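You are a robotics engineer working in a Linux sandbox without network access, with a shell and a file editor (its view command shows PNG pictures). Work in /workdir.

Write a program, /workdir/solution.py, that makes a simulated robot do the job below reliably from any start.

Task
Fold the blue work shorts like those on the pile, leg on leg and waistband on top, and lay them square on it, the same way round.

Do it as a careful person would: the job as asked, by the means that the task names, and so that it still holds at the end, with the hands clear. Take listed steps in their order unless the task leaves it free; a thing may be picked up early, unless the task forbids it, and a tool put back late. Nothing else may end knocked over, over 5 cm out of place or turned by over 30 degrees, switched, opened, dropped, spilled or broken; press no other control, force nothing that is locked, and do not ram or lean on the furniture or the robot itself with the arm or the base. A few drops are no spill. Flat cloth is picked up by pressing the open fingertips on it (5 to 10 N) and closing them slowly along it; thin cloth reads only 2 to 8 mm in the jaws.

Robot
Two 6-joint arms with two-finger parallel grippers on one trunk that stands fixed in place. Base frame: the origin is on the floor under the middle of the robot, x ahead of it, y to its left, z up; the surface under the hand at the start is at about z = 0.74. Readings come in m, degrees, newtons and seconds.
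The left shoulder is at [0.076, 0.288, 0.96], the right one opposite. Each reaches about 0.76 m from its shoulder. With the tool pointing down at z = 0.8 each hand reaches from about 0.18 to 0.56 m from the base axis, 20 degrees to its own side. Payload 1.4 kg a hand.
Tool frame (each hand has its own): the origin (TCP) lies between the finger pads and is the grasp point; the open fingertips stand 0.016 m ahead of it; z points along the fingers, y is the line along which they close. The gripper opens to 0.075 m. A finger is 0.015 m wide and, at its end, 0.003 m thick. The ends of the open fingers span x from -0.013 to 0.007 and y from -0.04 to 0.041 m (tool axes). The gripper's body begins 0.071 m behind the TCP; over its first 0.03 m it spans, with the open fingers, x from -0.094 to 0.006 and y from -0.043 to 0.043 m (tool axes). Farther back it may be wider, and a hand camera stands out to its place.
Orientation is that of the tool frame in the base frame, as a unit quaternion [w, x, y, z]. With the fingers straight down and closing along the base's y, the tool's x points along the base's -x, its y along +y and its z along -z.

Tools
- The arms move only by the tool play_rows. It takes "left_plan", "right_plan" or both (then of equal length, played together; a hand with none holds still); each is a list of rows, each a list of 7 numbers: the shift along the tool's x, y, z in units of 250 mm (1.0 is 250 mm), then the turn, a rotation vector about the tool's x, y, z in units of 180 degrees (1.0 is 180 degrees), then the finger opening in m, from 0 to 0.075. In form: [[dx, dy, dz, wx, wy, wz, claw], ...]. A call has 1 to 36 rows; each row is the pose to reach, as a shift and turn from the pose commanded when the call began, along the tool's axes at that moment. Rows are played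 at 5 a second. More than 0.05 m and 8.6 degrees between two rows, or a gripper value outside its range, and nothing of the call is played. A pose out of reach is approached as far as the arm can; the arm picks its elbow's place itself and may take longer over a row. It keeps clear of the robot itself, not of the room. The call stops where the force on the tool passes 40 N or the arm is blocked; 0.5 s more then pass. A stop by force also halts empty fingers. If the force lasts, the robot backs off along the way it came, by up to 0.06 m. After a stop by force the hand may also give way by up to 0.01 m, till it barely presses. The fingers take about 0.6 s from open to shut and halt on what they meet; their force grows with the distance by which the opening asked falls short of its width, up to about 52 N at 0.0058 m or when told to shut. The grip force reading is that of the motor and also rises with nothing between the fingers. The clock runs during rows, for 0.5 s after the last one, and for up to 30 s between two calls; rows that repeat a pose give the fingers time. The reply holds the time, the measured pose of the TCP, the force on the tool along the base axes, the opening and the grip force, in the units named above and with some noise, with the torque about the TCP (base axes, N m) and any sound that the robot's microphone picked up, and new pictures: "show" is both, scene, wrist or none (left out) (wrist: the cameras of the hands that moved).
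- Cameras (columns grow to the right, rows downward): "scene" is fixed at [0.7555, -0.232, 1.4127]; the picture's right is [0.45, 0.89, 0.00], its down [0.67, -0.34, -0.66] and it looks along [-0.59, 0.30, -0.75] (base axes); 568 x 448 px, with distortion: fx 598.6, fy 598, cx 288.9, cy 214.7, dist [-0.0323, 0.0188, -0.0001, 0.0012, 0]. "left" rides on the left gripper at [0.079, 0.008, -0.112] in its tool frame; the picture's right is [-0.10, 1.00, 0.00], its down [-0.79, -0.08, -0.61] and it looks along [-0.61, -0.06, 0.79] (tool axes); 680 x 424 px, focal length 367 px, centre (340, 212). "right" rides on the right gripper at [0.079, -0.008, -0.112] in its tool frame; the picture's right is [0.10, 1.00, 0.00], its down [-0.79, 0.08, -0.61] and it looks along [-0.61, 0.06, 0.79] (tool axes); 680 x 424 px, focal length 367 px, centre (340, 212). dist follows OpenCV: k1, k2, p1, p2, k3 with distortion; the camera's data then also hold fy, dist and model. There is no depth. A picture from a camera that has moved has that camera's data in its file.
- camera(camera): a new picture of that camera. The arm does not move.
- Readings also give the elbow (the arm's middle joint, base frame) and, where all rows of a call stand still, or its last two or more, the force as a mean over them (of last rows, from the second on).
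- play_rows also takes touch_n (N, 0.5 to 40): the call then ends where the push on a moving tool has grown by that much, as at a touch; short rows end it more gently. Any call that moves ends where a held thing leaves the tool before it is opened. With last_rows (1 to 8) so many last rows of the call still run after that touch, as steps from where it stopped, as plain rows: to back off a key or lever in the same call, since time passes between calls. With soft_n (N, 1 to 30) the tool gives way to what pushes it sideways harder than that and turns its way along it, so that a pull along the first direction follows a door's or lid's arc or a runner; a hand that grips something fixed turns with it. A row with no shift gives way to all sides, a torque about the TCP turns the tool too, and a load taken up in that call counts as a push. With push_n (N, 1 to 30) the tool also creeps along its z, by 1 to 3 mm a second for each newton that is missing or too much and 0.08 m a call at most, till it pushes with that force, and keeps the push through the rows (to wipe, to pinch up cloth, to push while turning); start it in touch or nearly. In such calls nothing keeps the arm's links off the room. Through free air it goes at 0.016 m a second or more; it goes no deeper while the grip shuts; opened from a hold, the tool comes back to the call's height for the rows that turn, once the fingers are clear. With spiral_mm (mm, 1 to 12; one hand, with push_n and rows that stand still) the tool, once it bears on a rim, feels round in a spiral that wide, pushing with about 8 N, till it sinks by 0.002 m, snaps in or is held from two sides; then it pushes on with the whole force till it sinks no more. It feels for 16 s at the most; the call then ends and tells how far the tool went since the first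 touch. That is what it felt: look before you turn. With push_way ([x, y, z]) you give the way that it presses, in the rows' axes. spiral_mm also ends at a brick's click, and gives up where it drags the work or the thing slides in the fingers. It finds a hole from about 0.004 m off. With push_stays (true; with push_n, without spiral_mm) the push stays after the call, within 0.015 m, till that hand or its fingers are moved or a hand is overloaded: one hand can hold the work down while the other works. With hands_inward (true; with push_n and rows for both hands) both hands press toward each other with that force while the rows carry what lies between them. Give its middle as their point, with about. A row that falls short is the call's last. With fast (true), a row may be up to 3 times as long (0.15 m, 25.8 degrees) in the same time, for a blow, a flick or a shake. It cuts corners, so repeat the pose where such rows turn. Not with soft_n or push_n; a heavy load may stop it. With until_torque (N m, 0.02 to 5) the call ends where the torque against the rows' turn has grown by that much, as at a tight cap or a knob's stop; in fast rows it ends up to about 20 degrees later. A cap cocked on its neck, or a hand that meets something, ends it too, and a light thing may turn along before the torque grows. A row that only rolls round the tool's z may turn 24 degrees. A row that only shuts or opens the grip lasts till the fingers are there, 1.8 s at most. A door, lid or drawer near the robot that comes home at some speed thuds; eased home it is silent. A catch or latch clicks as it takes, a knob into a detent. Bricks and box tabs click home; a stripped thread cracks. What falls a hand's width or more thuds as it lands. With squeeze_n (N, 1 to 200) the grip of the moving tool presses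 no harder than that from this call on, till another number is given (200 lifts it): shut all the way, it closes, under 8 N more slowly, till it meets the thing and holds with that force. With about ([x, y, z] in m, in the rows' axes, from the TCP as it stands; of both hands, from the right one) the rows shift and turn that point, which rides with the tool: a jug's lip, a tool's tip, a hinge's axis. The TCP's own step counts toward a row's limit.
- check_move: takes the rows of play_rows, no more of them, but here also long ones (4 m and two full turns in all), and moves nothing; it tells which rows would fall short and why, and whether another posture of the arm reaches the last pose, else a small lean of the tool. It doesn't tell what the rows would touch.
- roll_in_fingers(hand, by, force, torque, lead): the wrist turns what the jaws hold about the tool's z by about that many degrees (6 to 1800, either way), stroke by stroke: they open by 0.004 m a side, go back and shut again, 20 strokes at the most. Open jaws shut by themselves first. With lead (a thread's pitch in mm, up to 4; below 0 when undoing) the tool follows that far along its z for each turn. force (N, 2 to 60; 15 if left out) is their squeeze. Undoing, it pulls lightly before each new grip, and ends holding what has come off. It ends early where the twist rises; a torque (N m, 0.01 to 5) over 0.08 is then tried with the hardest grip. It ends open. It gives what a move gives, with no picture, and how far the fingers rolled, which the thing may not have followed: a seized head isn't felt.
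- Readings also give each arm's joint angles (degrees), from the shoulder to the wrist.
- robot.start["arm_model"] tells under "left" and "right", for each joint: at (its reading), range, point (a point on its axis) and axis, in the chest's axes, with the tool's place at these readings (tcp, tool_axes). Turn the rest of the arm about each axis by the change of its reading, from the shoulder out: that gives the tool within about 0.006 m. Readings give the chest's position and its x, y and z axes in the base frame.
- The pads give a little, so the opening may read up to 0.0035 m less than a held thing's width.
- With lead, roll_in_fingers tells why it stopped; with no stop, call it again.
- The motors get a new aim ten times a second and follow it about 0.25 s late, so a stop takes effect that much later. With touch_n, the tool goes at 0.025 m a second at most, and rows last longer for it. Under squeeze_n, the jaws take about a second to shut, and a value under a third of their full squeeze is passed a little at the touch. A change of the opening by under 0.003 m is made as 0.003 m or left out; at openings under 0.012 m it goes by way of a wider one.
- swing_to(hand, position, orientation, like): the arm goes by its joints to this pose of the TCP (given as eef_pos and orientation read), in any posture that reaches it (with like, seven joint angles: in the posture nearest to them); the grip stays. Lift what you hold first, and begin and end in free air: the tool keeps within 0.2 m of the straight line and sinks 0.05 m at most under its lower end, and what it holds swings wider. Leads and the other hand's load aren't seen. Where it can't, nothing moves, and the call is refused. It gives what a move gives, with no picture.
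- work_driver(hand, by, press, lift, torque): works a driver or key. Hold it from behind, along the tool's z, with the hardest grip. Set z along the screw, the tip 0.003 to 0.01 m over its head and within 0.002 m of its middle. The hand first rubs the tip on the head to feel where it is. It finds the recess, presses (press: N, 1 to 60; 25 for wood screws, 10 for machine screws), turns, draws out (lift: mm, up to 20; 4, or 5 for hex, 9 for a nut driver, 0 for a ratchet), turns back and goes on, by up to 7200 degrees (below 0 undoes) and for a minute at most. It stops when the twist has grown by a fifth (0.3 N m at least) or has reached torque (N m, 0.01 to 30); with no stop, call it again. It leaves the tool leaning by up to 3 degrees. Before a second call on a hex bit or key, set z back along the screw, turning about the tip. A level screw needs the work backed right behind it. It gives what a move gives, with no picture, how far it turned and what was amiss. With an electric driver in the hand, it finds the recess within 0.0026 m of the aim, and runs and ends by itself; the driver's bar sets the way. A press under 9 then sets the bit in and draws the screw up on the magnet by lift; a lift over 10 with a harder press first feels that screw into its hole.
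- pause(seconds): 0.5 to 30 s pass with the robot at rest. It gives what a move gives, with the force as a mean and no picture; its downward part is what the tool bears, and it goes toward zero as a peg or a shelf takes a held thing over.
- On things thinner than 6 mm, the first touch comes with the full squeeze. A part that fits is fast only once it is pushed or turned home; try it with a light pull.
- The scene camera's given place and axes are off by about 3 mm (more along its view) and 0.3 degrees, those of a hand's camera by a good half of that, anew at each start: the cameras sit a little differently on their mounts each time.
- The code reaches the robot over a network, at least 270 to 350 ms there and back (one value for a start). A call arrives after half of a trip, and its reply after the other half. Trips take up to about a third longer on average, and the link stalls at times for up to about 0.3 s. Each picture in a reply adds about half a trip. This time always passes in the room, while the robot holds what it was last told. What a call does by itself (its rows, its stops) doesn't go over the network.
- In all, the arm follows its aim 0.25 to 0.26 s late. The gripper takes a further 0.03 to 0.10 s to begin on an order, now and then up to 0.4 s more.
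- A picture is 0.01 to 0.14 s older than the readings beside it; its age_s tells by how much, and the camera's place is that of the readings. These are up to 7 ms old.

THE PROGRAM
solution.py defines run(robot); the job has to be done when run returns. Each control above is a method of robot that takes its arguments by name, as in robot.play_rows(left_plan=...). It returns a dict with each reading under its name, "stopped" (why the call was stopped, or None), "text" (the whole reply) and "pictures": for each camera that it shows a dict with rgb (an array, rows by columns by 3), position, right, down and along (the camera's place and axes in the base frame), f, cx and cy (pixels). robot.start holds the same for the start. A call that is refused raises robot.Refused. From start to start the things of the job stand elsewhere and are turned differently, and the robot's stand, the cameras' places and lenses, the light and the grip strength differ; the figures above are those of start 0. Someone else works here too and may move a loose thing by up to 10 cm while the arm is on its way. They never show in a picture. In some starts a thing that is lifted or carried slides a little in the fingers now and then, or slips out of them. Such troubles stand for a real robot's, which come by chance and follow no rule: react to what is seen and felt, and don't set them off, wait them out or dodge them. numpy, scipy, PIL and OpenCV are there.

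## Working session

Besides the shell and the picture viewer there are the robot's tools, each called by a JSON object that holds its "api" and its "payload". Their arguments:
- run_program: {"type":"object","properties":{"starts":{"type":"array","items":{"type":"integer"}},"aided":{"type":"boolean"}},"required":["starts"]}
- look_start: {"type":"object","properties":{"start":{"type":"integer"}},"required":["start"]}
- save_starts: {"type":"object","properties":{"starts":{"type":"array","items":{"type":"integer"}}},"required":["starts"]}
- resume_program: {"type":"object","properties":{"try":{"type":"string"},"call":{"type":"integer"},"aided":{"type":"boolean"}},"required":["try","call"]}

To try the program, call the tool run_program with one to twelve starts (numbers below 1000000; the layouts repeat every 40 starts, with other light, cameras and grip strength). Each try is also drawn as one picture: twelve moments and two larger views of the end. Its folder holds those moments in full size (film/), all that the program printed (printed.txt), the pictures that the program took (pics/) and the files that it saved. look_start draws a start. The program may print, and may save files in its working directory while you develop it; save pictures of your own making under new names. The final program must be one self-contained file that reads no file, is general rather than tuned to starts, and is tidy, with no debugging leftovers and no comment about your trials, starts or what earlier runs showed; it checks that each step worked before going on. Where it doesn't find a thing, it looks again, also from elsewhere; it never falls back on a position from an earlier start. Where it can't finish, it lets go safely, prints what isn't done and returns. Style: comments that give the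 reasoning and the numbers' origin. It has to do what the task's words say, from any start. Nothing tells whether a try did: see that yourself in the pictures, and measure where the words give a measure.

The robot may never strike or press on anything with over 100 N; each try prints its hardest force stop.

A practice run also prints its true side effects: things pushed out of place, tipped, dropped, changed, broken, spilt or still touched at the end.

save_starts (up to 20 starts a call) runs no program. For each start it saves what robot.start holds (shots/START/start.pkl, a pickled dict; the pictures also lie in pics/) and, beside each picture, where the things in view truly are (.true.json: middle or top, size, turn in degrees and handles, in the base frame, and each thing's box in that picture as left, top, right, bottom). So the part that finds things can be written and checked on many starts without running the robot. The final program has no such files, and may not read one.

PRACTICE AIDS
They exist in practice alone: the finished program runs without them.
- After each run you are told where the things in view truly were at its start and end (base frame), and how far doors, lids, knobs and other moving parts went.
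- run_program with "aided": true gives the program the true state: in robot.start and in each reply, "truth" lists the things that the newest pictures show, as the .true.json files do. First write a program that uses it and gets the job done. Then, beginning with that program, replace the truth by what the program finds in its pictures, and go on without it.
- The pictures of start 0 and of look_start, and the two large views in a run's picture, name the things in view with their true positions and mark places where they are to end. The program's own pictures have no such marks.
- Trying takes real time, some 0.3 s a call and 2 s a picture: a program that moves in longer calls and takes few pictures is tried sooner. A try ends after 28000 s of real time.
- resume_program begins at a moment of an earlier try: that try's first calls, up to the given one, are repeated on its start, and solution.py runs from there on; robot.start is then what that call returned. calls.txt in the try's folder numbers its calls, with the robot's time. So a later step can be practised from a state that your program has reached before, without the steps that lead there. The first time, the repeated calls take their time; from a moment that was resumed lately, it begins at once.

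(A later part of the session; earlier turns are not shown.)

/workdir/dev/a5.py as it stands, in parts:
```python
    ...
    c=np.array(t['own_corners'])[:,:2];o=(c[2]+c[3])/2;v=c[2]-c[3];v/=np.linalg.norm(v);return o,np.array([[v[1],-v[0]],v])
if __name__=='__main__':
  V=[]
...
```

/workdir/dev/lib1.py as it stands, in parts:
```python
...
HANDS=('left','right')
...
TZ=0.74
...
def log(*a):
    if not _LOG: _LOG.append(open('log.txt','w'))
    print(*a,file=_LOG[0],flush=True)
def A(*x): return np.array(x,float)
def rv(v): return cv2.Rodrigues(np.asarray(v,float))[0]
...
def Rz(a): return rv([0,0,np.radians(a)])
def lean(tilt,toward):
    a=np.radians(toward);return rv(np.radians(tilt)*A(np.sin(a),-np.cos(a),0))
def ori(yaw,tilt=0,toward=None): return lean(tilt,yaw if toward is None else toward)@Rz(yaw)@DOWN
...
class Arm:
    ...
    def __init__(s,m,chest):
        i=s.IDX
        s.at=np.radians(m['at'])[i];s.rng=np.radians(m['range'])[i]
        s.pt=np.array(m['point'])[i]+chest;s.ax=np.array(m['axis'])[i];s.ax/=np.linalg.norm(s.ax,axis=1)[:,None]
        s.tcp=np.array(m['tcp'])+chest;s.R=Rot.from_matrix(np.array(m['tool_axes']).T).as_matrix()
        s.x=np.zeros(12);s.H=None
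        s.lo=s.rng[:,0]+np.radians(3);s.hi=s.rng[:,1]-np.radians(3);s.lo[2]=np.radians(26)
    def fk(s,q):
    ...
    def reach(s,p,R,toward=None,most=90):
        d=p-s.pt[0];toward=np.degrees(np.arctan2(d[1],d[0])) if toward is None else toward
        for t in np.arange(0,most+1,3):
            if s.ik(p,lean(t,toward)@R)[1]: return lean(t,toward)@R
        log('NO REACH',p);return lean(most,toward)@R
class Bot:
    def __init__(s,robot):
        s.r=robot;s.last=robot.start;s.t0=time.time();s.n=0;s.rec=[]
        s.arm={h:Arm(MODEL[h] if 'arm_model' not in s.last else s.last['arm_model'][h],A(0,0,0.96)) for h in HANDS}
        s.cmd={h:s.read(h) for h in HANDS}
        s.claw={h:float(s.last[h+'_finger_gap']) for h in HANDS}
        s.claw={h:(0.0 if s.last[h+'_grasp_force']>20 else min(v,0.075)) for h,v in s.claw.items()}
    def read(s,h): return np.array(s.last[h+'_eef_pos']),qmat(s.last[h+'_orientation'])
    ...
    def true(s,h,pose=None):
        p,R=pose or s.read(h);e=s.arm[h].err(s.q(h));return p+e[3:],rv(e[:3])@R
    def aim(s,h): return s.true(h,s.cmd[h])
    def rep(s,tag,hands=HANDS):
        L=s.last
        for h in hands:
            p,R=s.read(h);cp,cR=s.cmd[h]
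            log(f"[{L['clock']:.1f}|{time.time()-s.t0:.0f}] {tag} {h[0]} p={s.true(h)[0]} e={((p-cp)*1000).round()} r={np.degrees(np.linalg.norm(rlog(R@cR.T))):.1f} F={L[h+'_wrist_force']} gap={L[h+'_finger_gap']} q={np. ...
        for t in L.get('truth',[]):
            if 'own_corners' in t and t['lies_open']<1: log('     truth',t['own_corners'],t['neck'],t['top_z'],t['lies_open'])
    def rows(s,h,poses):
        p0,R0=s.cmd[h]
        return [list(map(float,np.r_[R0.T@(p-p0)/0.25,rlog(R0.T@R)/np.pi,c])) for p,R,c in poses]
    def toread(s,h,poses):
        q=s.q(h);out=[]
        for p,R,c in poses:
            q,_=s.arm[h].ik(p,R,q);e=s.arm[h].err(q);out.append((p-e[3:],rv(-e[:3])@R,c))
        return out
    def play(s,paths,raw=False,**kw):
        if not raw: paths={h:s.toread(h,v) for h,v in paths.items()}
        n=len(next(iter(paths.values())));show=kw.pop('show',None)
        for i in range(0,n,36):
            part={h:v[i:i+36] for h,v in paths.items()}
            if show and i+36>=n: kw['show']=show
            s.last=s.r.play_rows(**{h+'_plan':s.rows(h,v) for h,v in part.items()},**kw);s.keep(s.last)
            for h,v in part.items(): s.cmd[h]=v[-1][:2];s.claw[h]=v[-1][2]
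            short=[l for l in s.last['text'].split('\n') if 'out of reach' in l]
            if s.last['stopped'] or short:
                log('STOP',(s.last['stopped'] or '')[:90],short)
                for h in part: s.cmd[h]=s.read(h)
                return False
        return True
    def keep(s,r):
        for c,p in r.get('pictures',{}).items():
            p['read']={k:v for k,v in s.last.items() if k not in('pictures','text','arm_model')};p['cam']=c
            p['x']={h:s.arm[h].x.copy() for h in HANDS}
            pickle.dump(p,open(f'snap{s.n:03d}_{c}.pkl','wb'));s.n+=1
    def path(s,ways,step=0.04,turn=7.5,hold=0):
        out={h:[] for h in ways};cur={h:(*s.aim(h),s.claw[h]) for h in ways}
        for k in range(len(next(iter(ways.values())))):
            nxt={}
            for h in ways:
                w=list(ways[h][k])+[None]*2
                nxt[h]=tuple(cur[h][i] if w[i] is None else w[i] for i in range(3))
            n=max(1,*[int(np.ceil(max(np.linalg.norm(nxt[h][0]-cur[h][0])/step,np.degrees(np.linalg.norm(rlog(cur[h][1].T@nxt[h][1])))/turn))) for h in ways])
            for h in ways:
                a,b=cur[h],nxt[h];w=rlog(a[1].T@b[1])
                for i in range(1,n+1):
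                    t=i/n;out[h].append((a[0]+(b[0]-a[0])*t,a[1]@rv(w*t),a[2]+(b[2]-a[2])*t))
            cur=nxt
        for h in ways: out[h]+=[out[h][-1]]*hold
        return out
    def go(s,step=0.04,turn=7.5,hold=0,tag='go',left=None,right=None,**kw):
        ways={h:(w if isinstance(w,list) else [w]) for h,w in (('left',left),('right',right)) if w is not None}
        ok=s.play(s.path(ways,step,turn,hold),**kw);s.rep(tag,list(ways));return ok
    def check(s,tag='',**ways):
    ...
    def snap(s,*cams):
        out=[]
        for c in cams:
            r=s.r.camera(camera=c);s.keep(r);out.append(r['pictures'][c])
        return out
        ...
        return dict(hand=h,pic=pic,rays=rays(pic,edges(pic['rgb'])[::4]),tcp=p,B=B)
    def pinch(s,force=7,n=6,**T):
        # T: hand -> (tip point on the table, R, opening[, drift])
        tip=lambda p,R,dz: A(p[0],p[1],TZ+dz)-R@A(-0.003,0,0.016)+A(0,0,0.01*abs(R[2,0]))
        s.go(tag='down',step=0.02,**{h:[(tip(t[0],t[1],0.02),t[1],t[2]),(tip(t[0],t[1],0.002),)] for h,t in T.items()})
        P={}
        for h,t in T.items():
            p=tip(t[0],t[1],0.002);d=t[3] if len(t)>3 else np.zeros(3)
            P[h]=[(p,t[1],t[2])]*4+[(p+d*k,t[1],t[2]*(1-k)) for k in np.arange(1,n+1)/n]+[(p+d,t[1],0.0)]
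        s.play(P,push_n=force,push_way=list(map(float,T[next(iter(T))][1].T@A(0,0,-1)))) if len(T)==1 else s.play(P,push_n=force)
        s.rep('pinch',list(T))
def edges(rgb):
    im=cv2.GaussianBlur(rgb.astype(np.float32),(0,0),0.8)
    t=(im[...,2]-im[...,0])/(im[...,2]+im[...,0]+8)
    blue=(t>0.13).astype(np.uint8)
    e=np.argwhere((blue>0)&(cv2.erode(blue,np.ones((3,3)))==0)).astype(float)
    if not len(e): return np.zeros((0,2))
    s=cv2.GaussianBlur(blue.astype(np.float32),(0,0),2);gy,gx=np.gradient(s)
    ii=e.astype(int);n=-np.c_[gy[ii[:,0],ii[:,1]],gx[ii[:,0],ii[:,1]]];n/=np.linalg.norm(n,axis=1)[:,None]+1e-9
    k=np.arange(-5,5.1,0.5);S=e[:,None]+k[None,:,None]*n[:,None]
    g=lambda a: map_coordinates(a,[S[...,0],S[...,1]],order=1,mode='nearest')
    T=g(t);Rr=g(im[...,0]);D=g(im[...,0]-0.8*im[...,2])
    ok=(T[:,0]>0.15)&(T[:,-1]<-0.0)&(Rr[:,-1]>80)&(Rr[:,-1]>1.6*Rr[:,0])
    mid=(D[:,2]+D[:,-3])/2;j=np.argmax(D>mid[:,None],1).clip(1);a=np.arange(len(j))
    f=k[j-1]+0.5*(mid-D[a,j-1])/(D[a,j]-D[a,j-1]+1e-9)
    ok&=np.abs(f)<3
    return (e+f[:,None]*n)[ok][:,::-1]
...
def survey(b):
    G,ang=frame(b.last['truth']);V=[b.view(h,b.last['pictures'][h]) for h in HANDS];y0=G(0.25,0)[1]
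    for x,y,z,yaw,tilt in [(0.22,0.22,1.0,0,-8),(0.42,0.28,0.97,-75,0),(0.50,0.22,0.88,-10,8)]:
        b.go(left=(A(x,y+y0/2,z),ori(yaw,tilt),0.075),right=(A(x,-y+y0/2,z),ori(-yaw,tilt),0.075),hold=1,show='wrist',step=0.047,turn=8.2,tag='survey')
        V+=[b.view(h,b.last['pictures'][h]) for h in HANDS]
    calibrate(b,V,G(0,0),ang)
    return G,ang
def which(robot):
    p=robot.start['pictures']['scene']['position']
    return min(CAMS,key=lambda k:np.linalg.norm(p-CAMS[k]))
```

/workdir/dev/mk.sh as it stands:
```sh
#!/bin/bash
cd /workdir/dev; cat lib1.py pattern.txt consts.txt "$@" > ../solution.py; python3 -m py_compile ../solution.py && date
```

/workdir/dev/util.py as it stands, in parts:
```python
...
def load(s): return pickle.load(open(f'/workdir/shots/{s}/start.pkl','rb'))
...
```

```bash
cd /workdir/dev; python3 - <<'E'
s=open('lib1.py').read()
s=s.replace("w=list(ways[h][k])+[None]*2","w=list(ways[h][k])+[None]*3")
s=s.replace("""            s.last=s.r.play_rows(**{h+'_plan':s.rows(h,v) for h,v in part.items()},**kw);s.keep(s.last)""",
"""            s.last=s.r.play_rows(**{h+'_plan':s.rows(h,v) for h,v in part.items()},**kw);s.keep(s.last)
            if 'push_n' in kw: log('TEXT',[l for l in s.last['text'].split('\\n') if ':' not in l[:22]])""")
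s=s.replace("pickle.dump(p,open(f'snap{s.n:03d}_{c}.pkl','wb'));s.n+=1","pickle.dump(p,open(f's{s.n:03d}_{s.tag}_{c[0]}.pkl','wb'));s.n+=1")
s=s.replace("s.n=0;s.rec=[]","s.n=0;s.rec=[];s.tag='start'")
s=s.replace("        ok=s.play(s.path(ways,step,turn,hold),**kw)","        s.tag=tag;ok=s.play(s.path(ways,step,turn,hold),**kw)")
s=s.replace("s.lo[2]=np.radians(26)","s.lo[2]=np.radians(35)")
a=s.index("    def pinch(");b=s.index("def edges(")
s=s[:a]+'''    def free(s,tag='',**ways):
        P=s.path({h:(w if isinstance(w,list) else [w]) for h,w in ways.items()},0.1,30)
        t=s.r.check_move(**{h+'_plan':s.rows(h,s.toread(h,v)) for h,v in P.items()})['text'];log('check',tag,t[:200].replace('\\n',' '));return 'short' not in t
    def pinch(s,force=7,n=6,**T):
        # T: hand -> (middle between the tips on the table, R, opening, drift)
        ok=s.go(tag='down',step=0.02,**{h:[(tip(t[0],t[1],t[2],0.025),t[1],t[2]),(tip(t[0],t[1],t[2],0.004),)] for h,t in T.items()})
        if not ok: raise Stop('down')
        P={}
        for h,(p,R,o,d) in T.items():
            P[h]=[(tip(p,R,o,0.004),R,o)]*4+[(tip(p+d*k,R,o*(1-k),0.004),R,o*(1-k)) for k in np.arange(1,n+1)/n]
            P[h]+=P[h][-1:]
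        way=np.mean([t[1].T@A(0,0,-1) for t in T.values()],0)
        ok=s.play(P,push_n=force,push_way=list(map(float,way/np.linalg.norm(way))));s.rep('pinch',list(T))
        if ok:
            for h in T: s.cmd[h]=(s.cmd[h][0]+0.025*s.cmd[h][1]@way,s.cmd[h][1])
        s.go(tag='lift',step=0.02,hold=1,show='wrist',**{h:(s.true(h)[0]+A(0,0,0.03),) for h in T})
        for h in T: s.sync(h,way)
    def sync(s,h,way):
        p,R=s.cmd[h];w=R@way;s.cmd[h]=(p+w*((s.read(h)[0]-p)@w),R)
class Stop(Exception): pass
def tip(p,R,o,dz):
    return A(p[0],p[1],TZ+dz+0.01*abs(R[2,0])+o/2*abs(R[2,1]))-R@A(-0.003,0,0.016)
def at(p,R): return p-R@A(-0.003,0,0.016)
def shorts(b): return [t for t in b.last['truth'] if 'own_corners' in t][0]
'''+s[b:]
open('lib2.py','w').write(s)
E
sed -i 's/lib1.py/lib2.py/' mk.sh
cat > e4.py <<'E'
def waist_fold(b,G,ang,inset=0.0,op=0.05,mode='S',xw=0.34,yr=-0.08):
    R0=ori(ang,-20);T={}
    for h,s in (('left',1),('right',-1)):
        T[h]=(G(0.03,s*(0.197-inset)),R0,op,(G(0,-s*op/2)-G(0,0)))
    b.go(tag='over',**{h:(tip(t[0],R0,op,0.05),R0,op) for h,t in T.items()},show='wrist')
    b.pinch(**T)
    D=np.linalg.norm(b.aim('left')[0]-b.aim('right')[0]);log('D',D)
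    R1=ori(0,-5);x0=G(0,0)[0];yr+=(0.394-D)/2
    def two(x,z,f=1,R=R1):
        y=G(0.03,0)[1]*(1-f)+f*(yr+D/2)
        return {'left':(at(A(x,y+D/2,TZ+z),R),R),'right':(at(A(x,y-D/2,TZ+z),R),R)}
    if mode=='S':
        e=xw-x0;W=[two(x0+0.12,0.15,0.5),two(x0+0.24,0.23,1,ori(0,10)),two(x0+0.27+e/2,0.19,1,ori(0,15)),two(xw+0.08,0.07),two(xw+0.03,0.008)]
    else: W=[two(xw+0.03,0.012),two(xw+0.03,0.008)]
    b.go(tag='fwd',step=0.035,**{h:[w[h] for w in W] for h in HANDS},show='both')
    p=b.aim('right')[0]
    b.go(tag='relR',step=0.03,right=[(p+A(0,-0.012,0),None,0.03),(),(p+A(0,-0.04,0.004),),(p+A(0,-0.06,0.08),),(A(0.33,-0.36,0.93),ori(75,0),0.075)],show='wrist')
    yc=yr+D/2;r=D/2
    W=[(at(A(xw+0.03,yc+r*np.cos(a),TZ+0.014+0.75*r*np.sin(a)),R1),R1) for a in np.radians([30,60,90,120,150,180])]
    b.go(tag='fold',step=0.03,left=W,show='both',hold=1);b.snap('right')
    p=b.aim('left')[0]
    b.go(tag='relL',step=0.03,left=[(p+A(0,-0.012,0),None,0.03),(),(p+A(0,-0.04,0.004),),(p+A(0,-0.04,0.08),),(A(0.27,0.16,0.95),ori(0,-10),0.075)],show='both');b.snap('right')
def grip_ori(s,yaw,out,hinge):
    y=s*yaw
    return lean(hinge,y-90*np.sign(y))@ori(y,-out if yaw>0 else out)
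def band_grip(b,op=0.06,depth=0.02,hinge=8,drift=0.0):
    t=shorts(b);c=np.array(t['own_corners']);n=np.array(t['neck']);r=(c[2]+c[3])/2;r[0]=max(c[2][0],c[3][0]);r[1]=max(c[2][1],c[3][1])
    n=n+A(0.008,0,0);v=n-r;v[2]=0;v/=np.linalg.norm(v);u=A(v[1],-v[0],0);a=np.degrees(np.arctan2(u[1],u[0]))
    P={'left':n-0.022*v+depth*u,'right':r+0.025*v+depth*u}
    for yaw,out in [(75,22),(75,30),(60,25),(-90,35),(-90,45),(45,30)]:
        R={h:Rz(a)@grip_ori(s,yaw,out,hinge) for h,s in (('left',1),('right',-1))}
        if b.free((yaw,out),**{h:[(tip(P[h],R[h],op,0.06)+A(0,0.04*s,0),R[h],op),(tip(P[h],R[h],op,0.0),)] for h,s in (('left',1),('right',-1))}): break
    b.go(tag='over2',**{h:(tip(P[h],R[h],op,0.06)+A(0,0.02*s,0),R[h],op) for h,s in (('left',1),('right',-1))},show='both')
    b.pinch(**{h:(P[h],R[h],op,drift*u) for h in HANDS})
    return {h:grip_ori(s,yaw,out,hinge) for h,s in (('left',1),('right',-1))}
def tips(b,h):
    p,R=b.aim(h);return p+R@A(-0.003,0,0.016)
def hang_fold(b,R,roll=0,xh=0.54,yc=-0.03):
    D=np.linalg.norm(tips(b,'left')-tips(b,'right'));log('D',D);m=(tips(b,'left')+tips(b,'right'))/2
    def two(x,z,f,roll=0,y=yc):
        Q=rv([np.radians(roll),0,0]);o={}
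        for h,s in (('left',1),('right',-1)):
            Rh=Q@lean(f,0)@R[h];o[h]=(at(A(x,y,TZ+z)+Q@A(0,s*D/2,0),Rh),Rh)
        return o
    def run(W,tag,**kw): b.go(tag=tag,**{h:[w[h] for w in W] for h in HANDS},**kw)
    run([two(m[0]+0.06,0.15,10,0,m[1]),two(0.46,0.3,35,roll/2)],'up1',step=0.04,show='both')
    run([two(xh,0.50,70,roll)],'hang',step=0.04,hold=3,show='both')
    run([two(xh,0.47,68,roll),two(xh-0.1,0.37,45,roll/2),two(xh-0.22,0.24,15)],'lay',step=0.03,show='both')
    run([two(xh-0.14,0.21,15),two(xh-0.02,0.10,20),two(xh+0.03,0.02,20)],'fold2',step=0.03,show='both')
    b.go(tag='rel2',step=0.02,**{h:[(b.aim(h)[0]+A(0.012,0,0),None,0.03),(),(b.aim(h)[0]+A(0.03,0,0.005),),(b.aim(h)[0]+A(0.03,0.03*s,0.08),)] for h,s in (('left',1),('right',-1))})
    b.go(tag='look',left=(A(0.40,0.25,0.98),ori(-80)),right=(A(0.40,-0.33,0.98),ori(80)),show='both')
def stiff(b,G):
    out=[]
    for p,R in [(A(0.3,0.45,0),ori(0)),(A(0.5,0.45,0),ori(0,10)),(A(0.35,0.5,0),ori(80,-20))]:
        b.go(left=[(tip(p,R,0.05,0.06),R,0.05),(tip(p,R,0.05,0.01),)])
        for d in (0.01,0,-0.01,-0.02,-0.03,-0.04,-0.02,0,0.02):
            b.go(left=(tip(p,R,0.05,d),),hold=2,tag=f'press{d}',step=0.01);out.append((b.cmd['left'],{k:v for k,v in b.last.items() if k.startswith('left')}))
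        b.go(left=(tip(p,R,0.05,0.06),))
    pickle.dump(out,open('stiff.pkl','wb'))
def pile_push(b):
    t=max([t for t in b.last['truth'] if 'size' in t],key=lambda t:t['centre'][2]);c=np.array(t['centre']);Q=Rz(t['yaw']+90)
    R=Q@ori(0);p=c+Q@A(0.17,0.06,0)
    R=b.arm['right'].reach(A(p[0],p[1],0.8),R)
    b.go(right=[(tip(p,R,0,0.1),R,0.0),(tip(p,R,0,0.004),)],show='wrist')
    for k in range(1,4):
        b.go(right=(tip(p+Q@A(-0.02*k,0,0),R,0,0.004),),step=0.01,tag='push');log([(t['centre'],t['yaw']) for t in b.last['truth'] if 'size' in t])
    b.snap('right','scene')
def run(robot):
    k=which(robot);b=Bot(robot);G,ang=survey(b)
    if k==16: return stiff(b,G)
    if k==9: return pile_push(b)
    V={0:(dict(),dict(),0),3:(dict(inset=0.03),dict(hinge=0),8),5:(dict(mode='slide'),dict(depth=0.01,hinge=15),8),7:(dict(inset=0.012,op=0.04),dict(depth=0.035,op=0.06,hinge=0),0),
       11:(dict(inset=0.025,op=0.04),dict(hinge=15,drift=0.025,depth=0.01),8),13:(dict(inset=0.01,mode='slide'),dict(depth=0.025,op=0.075),4),
       6:(dict(inset=0.0,op=0.04),dict(depth=0.02,op=0.05,hinge=8,drift=0.02),8),2:(dict(inset=0.02),dict(depth=0.015,op=0.07,hinge=10),8)}[k]
    waist_fold(b,G,ang,**V[0]);R=band_grip(b,**V[1]);hang_fold(b,R,V[2])
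E
./mk.sh e4.py
cat > mont.py <<'E'
import sys,glob,cv2,numpy as np,os,pickle
def img(f):
    return pickle.load(open(f,'rb'))['rgb'][:,:,::-1].copy() if f.endswith('.pkl') else cv2.imread(f)
def mont(files,out,cols=3,w=640):
    ims=[]
    for f in files:
        im=img(f);h=int(w*424/680)
        if not f.endswith('_s.pkl') and f.endswith('.pkl'): im=im[::-1,::-1].copy()
        s=min(w/im.shape[1],h/im.shape[0])
        im=cv2.resize(im,None,fx=s,fy=s,interpolation=cv2.INTER_AREA);c=np.zeros((h,w,3),np.uint8);c[:im.shape[0],:im.shape[1]]=im[:h,:w]
        cv2.putText(c,f.split('start')[1].split('/')[0]+' '+os.path.basename(f)[1:-4],(4,14),0,0.5,(0,255,255),1,cv2.LINE_AA);ims.append(c)
    while len(ims)%cols: ims.append(ims[0]*0)
    cv2.imwrite(out,np.vstack([np.hstack(ims[i:i+cols]) for i in range(0,len(ims),cols)]),[cv2.IMWRITE_JPEG_QUALITY,90])
if __name__=='__main__':
    # mont.py RUN starts cols width tag...
    run=sys.argv[1];cols=int(sys.argv[3]);w=int(sys.argv[4]);fs=[]
    ds=sorted(glob.glob(f'/workdir/runs/{run}_*'),key=lambda d:int(d.split('start')[1].split('_')[0])) if sys.argv[2]=='all' else [glob.glob(f'/workdir/runs/{run}_*start{s}')[0] for s in sys.argv[2].split(',')]
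    for d in ds:
        for a in sys.argv[5:]: fs+=sorted(glob.glob(f'{d}/s???_{a}.pkl'))
    mont(fs,'/workdir/pics/m.jpg',cols,w)
E
```

```text
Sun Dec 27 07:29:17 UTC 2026
```

{"api": "run_program", "payload": {"starts": [0,3,5,7,11,13,6,2,16,9], "aided": true}}

```text
start 0: the program crashed; ended at 36 s after 21 calls; force stops 0; side effects: none; picture: runs/007_start0/film.png
truly, at the start (base frame, m): blue work shorts middle [0.476, -0.05, 0.743], its own corners (two of the hem, then the upper outer ends) [[0.735, -0.35, 0.746], [0.691, 0.283, 0.746], [0.221, 0.131, 0.747], [0.249, -0.261, 0.751]], the middle of its top edge [0.235, -0.067, 0.742], 100% lying open; folded blue shorts middle [0.446, -0.565, 0.764], turned -101.0 degrees; folded blue shorts middle [0.431, -0.554, 0.748], turned -104.0 degrees
truly, at the end (base frame, m): blue work shorts middle [0.497, -0.032, 0.747], its own corners (two of the hem, then the upper outer ends) [[0.71, -0.357, 0.742], [0.685, 0.283, 0.743], [0.222, 0.109, 0.746], [0.409, -0.097, 0.791]], the middle of its top edge [0.313, -0.062, 0.742], 77% lying open
Traceback (most recent call last):
  File "solution.py", line 291, in run
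    waist_fold(b,G,ang,**V[0]);R=band_grip(b,**V[1]);hang_fold(b,R,V[2])
                                 ~~~~~~~~~^^^^^^^^^^
  File "solution.py", line 250, in band_grip
    b.pinch(**{h:(P[h],R[h],op,drift*u) for h in HANDS})
    ~~~~~~~^^^^^^^^^^^^^^^^^^^^^^^^^^^^^^^^^^^^^^^^^^^^^
  File "solution.py", line 139, in pinch
    if not ok: raise Stop('down')
               ^^^^^^^^^^^^^^^^^^
<run_path>.Stop: down

start 3: the program ran to its end; ended at 62 s after 24 calls; force stops 0; side effects: none; picture: runs/007_start3/film.png
truly, at the start (base frame, m): blue work shorts middle [0.426, -0.1, 0.743], its own corners (two of the hem, then the upper outer ends) [[0.685, -0.4, 0.746], [0.641, 0.233, 0.746], [0.171, 0.081, 0.747], [0.199, -0.311, 0.751]], the middle of its top edge [0.185, -0.117, 0.742], 100% lying open; folded blue shorts middle [0.398, -0.614, 0.764], turned -81.0 degrees; folded blue shorts middle [0.381, -0.613, 0.748], turned -84.0 degrees
truly, at the end (base frame, m): blue work shorts middle [0.523, 0.059, 0.759], its own corners (two of the hem, then the upper outer ends) [[0.455, 0.065, 0.741], [0.464, 0.17, 0.742], [0.564, -0.117, 0.764], [0.441, 0.077, 0.768]], the middle of its top edge [0.587, 0.048, 0.773], 26% lying open

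start 5: the program ran to its end; ended at 70 s after 26 calls; force stops 0; side effects: none; picture: runs/007_start5/film.png
truly, at the start (base frame, m): blue work shorts middle [0.426, -0.05, 0.743], its own corners (two of the hem, then the upper outer ends) [[0.685, -0.35, 0.746], [0.641, 0.283, 0.746], [0.171, 0.131, 0.747], [0.199, -0.261, 0.751]], the middle of its top edge [0.185, -0.067, 0.742], 100% lying open; folded blue shorts middle [0.382, -0.572, 0.764], turned -75.0 degrees; folded blue shorts middle [0.363, -0.568, 0.748], turned -77.0 degrees
truly, at the end (base frame, m): blue work shorts middle [0.484, -0.061, 0.757], its own corners (two of the hem, then the upper outer ends) [[0.403, -0.134, 0.741], [0.615, -0.069, 0.742], [0.588, -0.132, 0.751], [0.479, -0.047, 0.775]], the middle of its top edge [0.607, 0.013, 0.773], 23% lying open; folded blue shorts middle [0.363, -0.568, 0.748], turned -77.0 degrees

start 7: the program ran to its end; ended at 70 s after 24 calls; force stops 0; side effects: none; picture: runs/007_start7/film.png
truly, at the start (base frame, m): blue work shorts middle [0.426, 0.0, 0.743], its own corners (two of the hem, then the upper outer ends) [[0.685, -0.3, 0.746], [0.641, 0.333, 0.746], [0.171, 0.181, 0.747], [0.199, -0.211, 0.751]], the middle of its top edge [0.185, -0.017, 0.742], 100% lying open; folded blue shorts middle [0.412, -0.501, 0.764], turned -89.0 degrees; folded blue shorts middle [0.392, -0.504, 0.748], turned -91.0 degrees
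truly, at the end (base frame, m): blue work shorts middle [0.511, 0.008, 0.76], its own corners (two of the hem, then the upper outer ends) [[0.53, -0.053, 0.741], [0.475, 0.045, 0.748], [0.474, -0.147, 0.776], [0.541, -0.096, 0.762]], the middle of its top edge [0.527, 0.015, 0.763], 27% lying open; folded blue shorts middle [0.412, -0.501, 0.764], turned -89.0 degrees; folded blue shorts middle [0.392, -0.504, 0.748], turned -91.0 degrees

start 11: the program ran to its end; ended at 65 s after 26 calls; force stops 0; side effects: none; picture: runs/007_start11/film.png
truly, at the start (base frame, m): blue work shorts middle [0.426, 0.05, 0.743], its own corners (two of the hem, then the upper outer ends) [[0.685, -0.25, 0.746], [0.641, 0.383, 0.746], [0.171, 0.231, 0.747], [0.199, -0.161, 0.751]], the middle of its top edge [0.185, 0.033, 0.742], 100% lying open; folded blue shorts middle [0.333, -0.494, 0.764], turned -89.0 degrees; folded blue shorts middle [0.313, -0.497, 0.748], turned -92.0 degrees
truly, at the end (base frame, m): blue work shorts middle [0.536, 0.009, 0.758], its own corners (two of the hem, then the upper outer ends) [[0.47, -0.041, 0.741], [0.434, 0.041, 0.765], [0.555, -0.126, 0.746], [0.599, -0.087, 0.745]], the middle of its top edge [0.573, 0.001, 0.752], 26% lying open; folded blue shorts middle [0.333, -0.494, 0.764], turned -89.0 degrees; folded blue shorts middle [0.313, -0.497, 0.748], turned -92.0 degrees

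start 13: the program ran to its end; ended at 73 s after 25 calls; force stops 0; side effects: none; picture: runs/007_start13/film.png
truly, at the start (base frame, m): blue work shorts middle [0.426, 0.0, 0.743], its own corners (two of the hem, then the upper outer ends) [[0.685, -0.3, 0.746], [0.641, 0.333, 0.746], [0.171, 0.181, 0.747], [0.199, -0.211, 0.751]], the middle of its top edge [0.185, -0.017, 0.742], 100% lying open; folded blue shorts middle [0.4, -0.506, 0.764], turned -89.0 degrees; folded blue shorts middle [0.38, -0.509, 0.748], turned -92.0 degrees
truly, at the end (base frame, m): blue work shorts middle [0.481, -0.089, 0.762], its own corners (two of the hem, then the upper outer ends) [[0.415, -0.164, 0.741], [0.589, -0.12, 0.741], [0.624, -0.117, 0.75], [0.473, -0.033, 0.799]], the middle of its top edge [0.595, 0.038, 0.76], 22% lying open; folded blue shorts middle [0.4, -0.506, 0.764], turned -89.0 degrees; folded blue shorts middle [0.38, -0.509, 0.748], turned -92.0 degrees

start 6: the program ran to its end; ended at 68 s after 24 calls; force stops 0; side effects: none; picture: runs/007_start6/film.png
truly, at the start (base frame, m): blue work shorts middle [0.426, 0.0, 0.743], its own corners (two of the hem, then the upper outer ends) [[0.685, -0.3, 0.746], [0.641, 0.333, 0.746], [0.171, 0.181, 0.747], [0.199, -0.211, 0.751]], the middle of its top edge [0.185, -0.017, 0.742], 100% lying open; folded blue shorts middle [0.388, -0.521, 0.764], turned -95.0 degrees; folded blue shorts middle [0.369, -0.514, 0.748], turned -98.0 degrees
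truly, at the end (base frame, m): blue work shorts middle [0.496, -0.005, 0.759], its own corners (two of the hem, then the upper outer ends) [[0.595, -0.077, 0.742], [0.492, 0.177, 0.742], [0.401, -0.017, 0.769], [0.557, -0.149, 0.771]], the middle of its top edge [0.488, 0.0, 0.781], 27% lying open; folded blue shorts middle [0.388, -0.521, 0.764], turned -95.0 degrees; folded blue shorts middle [0.369, -0.514, 0.748], turned -98.0 degrees

start 2: the program ran to its end; ended at 64 s after 26 calls; force stops 0; side effects: none; picture: runs/007_start2/film.png
truly, at the start (base frame, m): blue work shorts middle [0.426, 0.0, 0.743], its own corners (two of the hem, then the upper outer ends) [[0.685, -0.3, 0.746], [0.641, 0.333, 0.746], [0.171, 0.181, 0.747], [0.199, -0.211, 0.751]], the middle of its top edge [0.185, -0.017, 0.742], 100% lying open; folded blue shorts middle [0.376, -0.523, 0.764], turned -94.0 degrees; folded blue shorts middle [0.356, -0.518, 0.748], turned -97.0 degrees
truly, at the end (base frame, m): blue work shorts middle [0.56, 0.017, 0.761], its own corners (two of the hem, then the upper outer ends) [[0.55, 0.03, 0.741], [0.548, 0.101, 0.741], [0.619, -0.149, 0.748], [0.599, -0.065, 0.744]], the middle of its top edge [0.604, 0.007, 0.755], 26% lying open; folded blue shorts middle [0.376, -0.523, 0.764], turned -94.0 degrees; folded blue shorts middle [0.356, -0.518, 0.748], turned -97.0 degrees

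start 16: the program ran to its end; ended at 62 s after 36 calls; force stops 0; side effects: none; picture: runs/007_start16/film.png
truly, at the start (base frame, m): blue work shorts middle [0.426, 0.0, 0.743], its own corners (two of the hem, then the upper outer ends) [[0.685, -0.3, 0.746], [0.641, 0.333, 0.746], [0.171, 0.181, 0.747], [0.199, -0.211, 0.751]], the middle of its top edge [0.185, -0.017, 0.742], 100% lying open
truly, at the end (base frame, m): blue work shorts middle [0.426, 0.0, 0.743], its own corners (two of the hem, then the upper outer ends) [[0.685, -0.3, 0.746], [0.641, 0.333, 0.746], [0.171, 0.181, 0.747], [0.199, -0.211, 0.751]], the middle of its top edge [0.185, -0.017, 0.742], 100% lying open; folded blue shorts middle [0.403, -0.537, 0.764], turned -95.0 degrees; folded blue shorts middle [0.384, -0.53, 0.748], turned -98.0 degrees

start 9: the program ran to its end; ended at 17 s after 9 calls; force stops 0; side effects: shorts pile is still touched; shorts pile is still touched; picture: runs/007_start9/film.png
truly, at the start (base frame, m): blue work shorts middle [0.426, 0.0, 0.743], its own corners (two of the hem, then the upper outer ends) [[0.685, -0.3, 0.746], [0.641, 0.333, 0.746], [0.171, 0.181, 0.747], [0.199, -0.211, 0.751]], the middle of its top edge [0.185, -0.017, 0.742], 100% lying open; folded blue shorts middle [0.402, -0.512, 0.764], turned -90.0 degrees; folded blue shorts middle [0.382, -0.513, 0.748], turned -93.0 degrees
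truly, at the end (base frame, m): blue work shorts middle [0.426, 0.0, 0.743], its own corners (two of the hem, then the upper outer ends) [[0.685, -0.3, 0.746], [0.641, 0.333, 0.746], [0.171, 0.181, 0.747], [0.199, -0.211, 0.751]], the middle of its top edge [0.185, -0.017, 0.742], 100% lying open; folded blue shorts middle [0.368, -0.516, 0.748], turned -89.0 degrees; folded blue shorts middle [0.379, -0.517, 0.764], turned -85.0 degrees
```

```bash
cd /workdir; cat runs/007_start5/log.txt | cut -c1-330 | sed -n '9,200p'; cd dev; python3 mont.py 007 3,5,7,11,2 5 384 'fwd_s' 'relL_s' 'relL_l' 'over2_r' 'hang_s'
```

```text
[11.5|14] over l p=[0.206 0.133 0.808] e=[ 3. -0. -1.] r=0.2 F=[-2.1, -0.2, 0.6] gap=0.0499 q=[ 32  24 124  46  76  35]
[11.5|14] over r p=[ 0.234 -0.259  0.81 ] e=[ 3. -0.  1.] r=0.3 F=[1.8, -0.5, -0.4] gap=0.0499 q=[ 11  24 126  52  90   5]
[13.5|18] down l p=[0.205 0.132 0.764] e=[ 2. -1.  1.] r=0.4 F=[1.1, -0.8, 0.3] gap=0.0499 q=[ 32  32 126  36  76  35]
[13.5|18] down r p=[ 0.232 -0.259  0.764] e=[ 1. -0.  1.] r=0.2 F=[-0.4, 0.3, 1.9] gap=0.0499 q=[ 11  32 128  41  90   5]
TEXT ["left joints allow a turn about the tool's z of: [110.0, -80.0]", "right joints allow a turn about the tool's z of: [110.0, -120.0]"]
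[16.6|46] pinch l p=[0.2   0.109 0.757] e=[-5. -0. -7.] r=2.2 F=[0.7, 0.7, 6.1] gap=0.0027 q=[ 36  36 122  37  73  38]
[16.6|46] pinch r p=[ 0.224 -0.238  0.761] e=[-5. -3. -2.] r=2.0 F=[-0.1, -1.5, 7.0] gap=0.0059 q=[ 15  34 127  42  88  10]
[18.2|70] lift l p=[0.2   0.105 0.792] e=[-0. -3.  6.] r=0.6 F=[-0.3, 0.3, -1.6] gap=0.0027 q=[ 37  29 122  42  74  40]
[18.2|70] lift r p=[ 0.226 -0.235  0.8  ] e=[2. 2. 9.] r=0.7 F=[0.7, 1.1, -1.4] gap=0.0027 q=[ 16  25 128  48  88  10]
     truth [[0.667, -0.356, 0.743], [0.617, 0.285, 0.743], [0.177, 0.121, 0.775], [0.198, -0.241, 0.792]] [0.176, -0.067, 0.742] 0.8 0.98
D 0.34689145149802936
[21.3|104] fwd l p=[0.366 0.281 0.768] e=[ -2. -10.   4.] r=1.4 F=[-0.4, -1.6, 1.0] gap=0.0027 q=[  2  36 108  38  86   2]
[21.3|104] fwd r p=[ 0.368 -0.054  0.773] e=[-1.  2.  9.] r=1.0 F=[0.2, -0.7, 1.5] gap=0.0027 q=[34 51 81 54 88 33]
     truth [[0.624, -0.326, 0.745], [0.623, 0.286, 0.742], [0.349, 0.297, 0.747], [0.34, -0.061, 0.76]] [0.303, 0.109, 0.742] 0.773 0.72
[26.1|154] relR r p=[ 0.332 -0.356  0.931] e=[2. 3. 2.] r=0.5 F=[1.1, 1.2, -0.4] gap=0.0749 q=[ -2   4 112  66  92 -78]
     truth [[0.624, -0.326, 0.745], [0.624, 0.286, 0.742], [0.349, 0.297, 0.747], [0.281, -0.061, 0.755]] [0.292, 0.123, 0.742] 0.784 0.76
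[31.0|203] fold l p=[ 0.37  -0.053  0.775] e=[2. 4. 5.] r=0.5 F=[-1.5, 2.3, 1.2] gap=0.0027 q=[43 68 46 68 84 43]
     truth [[0.625, -0.326, 0.745], [0.615, 0.285, 0.748], [0.351, -0.045, 0.749], [0.251, -0.046, 0.754]] [0.296, 0.082, 0.769] 0.801 0.65
STOP  ["left hand out of reach, approached as far as the arm can: row 3 (row 3: the arm can't take that pose from this posture; short by 0.015 m and 0.0 degrees)"]
[33.4|224] relL l p=[ 0.372 -0.085  0.779] e=[0. 0. 0.] r=0.0 F=[-2.8, 3.4, 1.1] gap=0.0296 q=[45 79 21 79 84 46]
     truth [[0.625, -0.326, 0.745], [0.615, 0.285, 0.746], [0.362, -0.064, 0.776], [0.251, -0.046, 0.754]] [0.296, 0.083, 0.768] 0.796 0.66
check (75, 22) left hand would fall short: row 5, 6 (row 5: joint 6 at its end (1 is at the shoulder); short by 0.011 m and 6.0 degrees; no clear posture reaches the last pose from here; it does with the tool turned
check (75, 30) left hand would fall short: row 6 (row 6: joint 6 at its end (1 is at the shoulder); short by 0.067 m and 2.0 degrees; no clear posture reaches the last pose from here; it does with the tool turned by
check (60, 25) every row is in reach
[39.9|260] over2 l p=[0.315 0.091 0.823] e=[-3. -1. -4.] r=1.9 F=[0.9, -1.1, -0.9] gap=0.0608 q=[ 22  10 144   4  69 106]
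[39.9|260] over2 r p=[ 0.363 -0.044  0.831] e=[1. 0. 4.] r=0.7 F=[1.0, 0.3, 0.9] gap=0.0597 q=[24 40 94 47 63 55]
     truth [[0.625, -0.326, 0.745], [0.615, 0.285, 0.747], [0.365, -0.071, 0.777], [0.251, -0.046, 0.754]] [0.296, 0.083, 0.768] 0.794 0.66
[42.4|269] down l p=[0.316 0.072 0.77 ] e=[-3.  0. -1.] r=1.1 F=[-1.8, 1.4, 2.1] gap=0.0605 q=[ 26  24 145 -13  70 110]
[42.4|269] down r p=[ 0.363 -0.023  0.777] e=[1. 1. 6.] r=0.4 F=[1.5, -0.4, 0.5] gap=0.0597 q=[27 48 94 38 63 59]
     truth [[0.625, -0.326, 0.745], [0.615, 0.285, 0.746], [0.367, -0.069, 0.757], [0.25, -0.046, 0.754]] [0.296, 0.082, 0.744] 0.795 0.66
TEXT ["left joints allow a turn about the tool's z of: [240.0, 0.0]", "right joints allow a turn about the tool's z of: [50.0, -180.0]"]
[45.5|311] pinch l p=[0.328 0.059 0.762] e=[  9. -12.  -1.] r=3.3 F=[-1.9, 0.4, 7.1] gap=0.0059 q=[ 26  30 144 -21  67 110]
[45.5|311] pinch r p=[ 0.366 -0.014  0.765] e=[ 4. 11.  2.] r=2.9 F=[-3.0, -3.2, 8.4] gap=0.0039 q=[27 52 92 36 60 59]
     truth [[0.613, -0.323, 0.744], [0.616, 0.286, 0.745], [0.387, -0.039, 0.752], [0.259, -0.03, 0.761]] [0.339, 0.065, 0.745] 0.796 0.62
[47.2|331] lift l p=[0.324 0.059 0.793] e=[-4.  1.  2.] r=1.3 F=[1.5, -0.1, -1.5] gap=0.0059 q=[ 27  20 142  -6  71 112]
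[47.2|331] lift r p=[ 0.362 -0.012  0.796] e=[-4.  2.  1.] r=0.7 F=[-0.4, -0.6, -1.7] gap=0.0039 q=[28 47 92 42 62 60]
     truth [[0.609, -0.321, 0.744], [0.616, 0.286, 0.745], [0.383, -0.037, 0.782], [0.257, -0.027, 0.758]] [0.334, 0.068, 0.774] 0.797 0.62
D 0.07098588532342394
[50.3|361] up1 l p=[0.447 0.006 1.047] e=[-3. -4. -8.] r=3.0 F=[-2.7, 0.6, -2.4] gap=0.0059 q=[29 15 83 42 80 78]
[50.3|361] up1 r p=[ 0.446 -0.072  1.039] e=[ -5.  -1. -10.] r=2.5 F=[3.2, 1.2, -2.0] gap=0.0039 q=[18  8 98 35 71 74]
     truth [[0.496, -0.271, 0.744], [0.682, 0.121, 0.742], [0.465, -0.115, 1.031], [0.396, -0.047, 0.944]] [0.464, 0.015, 1.031] 1.054 0.28
[53.5|388] hang l p=[0.528 0.004 1.236] e=[  3.  -6. -13.] r=3.0 F=[-2.8, 1.1, -3.1] gap=0.0059 q=[28 31 29 53 89 59]
[53.5|388] hang r p=[ 0.523 -0.068  1.221] e=[ -3.   3. -17.] r=4.7 F=[-1.3, 0.2, -3.0] gap=0.0035 q=[18 10 73 27 78 70]
     truth [[0.462, -0.115, 0.835], [0.601, -0.059, 0.751], [0.531, -0.115, 1.224], [0.497, -0.034, 1.125]] [0.55, 0.011, 1.228] 1.255 0.12
[57.4|418] lay l p=[0.318 0.007 0.996] e=[ 3. -3.  2.] r=1.0 F=[-0.5, 0.1, -0.8] gap=0.0055 q=[ 35   0 110  40  73  91]
[57.4|418] lay r p=[ 0.317 -0.07   0.997] e=[3. 1. 3.] r=0.6 F=[-0.9, 0.7, -2.5] gap=0.0035 q=[ 26  -6 116  45  71  82]
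     truth [[0.398, -0.136, 0.741], [0.605, -0.071, 0.742], [0.326, -0.117, 0.986], [0.26, -0.055, 0.901]] [0.331, 0.016, 0.976] 1.001 0.27
[61.5|458] fold2 l p=[0.561 0.008 0.779] e=[-3. -3.  5.] r=0.8 F=[-7.1, 1.4, 2.1] gap=0.0055 q=[20 61 68 22 67 76]
[61.5|458] fold2 r p=[ 0.562 -0.068  0.783] e=[-1.  3.  9.] r=0.6 F=[-4.7, -1.2, 2.1] gap=0.0035 q=[14 59 74 23 67 70]
     truth [[0.403, -0.134, 0.741], [0.614, -0.068, 0.742], [0.568, -0.115, 0.775], [0.469, -0.055, 0.775]] [0.577, 0.013, 0.764] 0.793 0.21
[64.5|489] rel2 l p=[0.589 0.039 0.843] e=[ -4.  -2. -11.] r=2.3 F=[0.6, -1.7, -1.2] gap=0.0296 q=[16 62 50 42 66 72]
[64.5|489] rel2 r p=[ 0.591 -0.1    0.852] e=[-3.  1. -1.] r=0.3 F=[4.5, 1.2, -0.7] gap=0.0296 q=[10 58 59 41 66 66]
     truth [[0.403, -0.134, 0.741], [0.615, -0.069, 0.742], [0.588, -0.132, 0.751], [0.479, -0.047, 0.775]] [0.607, 0.013, 0.773] 0.79 0.23
[69.0|500] look l p=[0.397 0.246 0.981] e=[-3. -4.  1.] r=2.0 F=[4.0, -1.2, 1.1] gap=0.0296 q=[ 15  20  80  80  88 -64]
[69.0|500] look r p=[ 0.403 -0.328  0.983] e=[3. 1. 3.] r=0.3 F=[1.9, 0.0, 0.8] gap=0.0296 q=[  3  18  84  80  91 -78]
     truth [[0.403, -0.134, 0.741], [0.615, -0.069, 0.742], [0.588, -0.132, 0.751], [0.479, -0.047, 0.775]] [0.607, 0.013, 0.773] 0.79 0.23
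```

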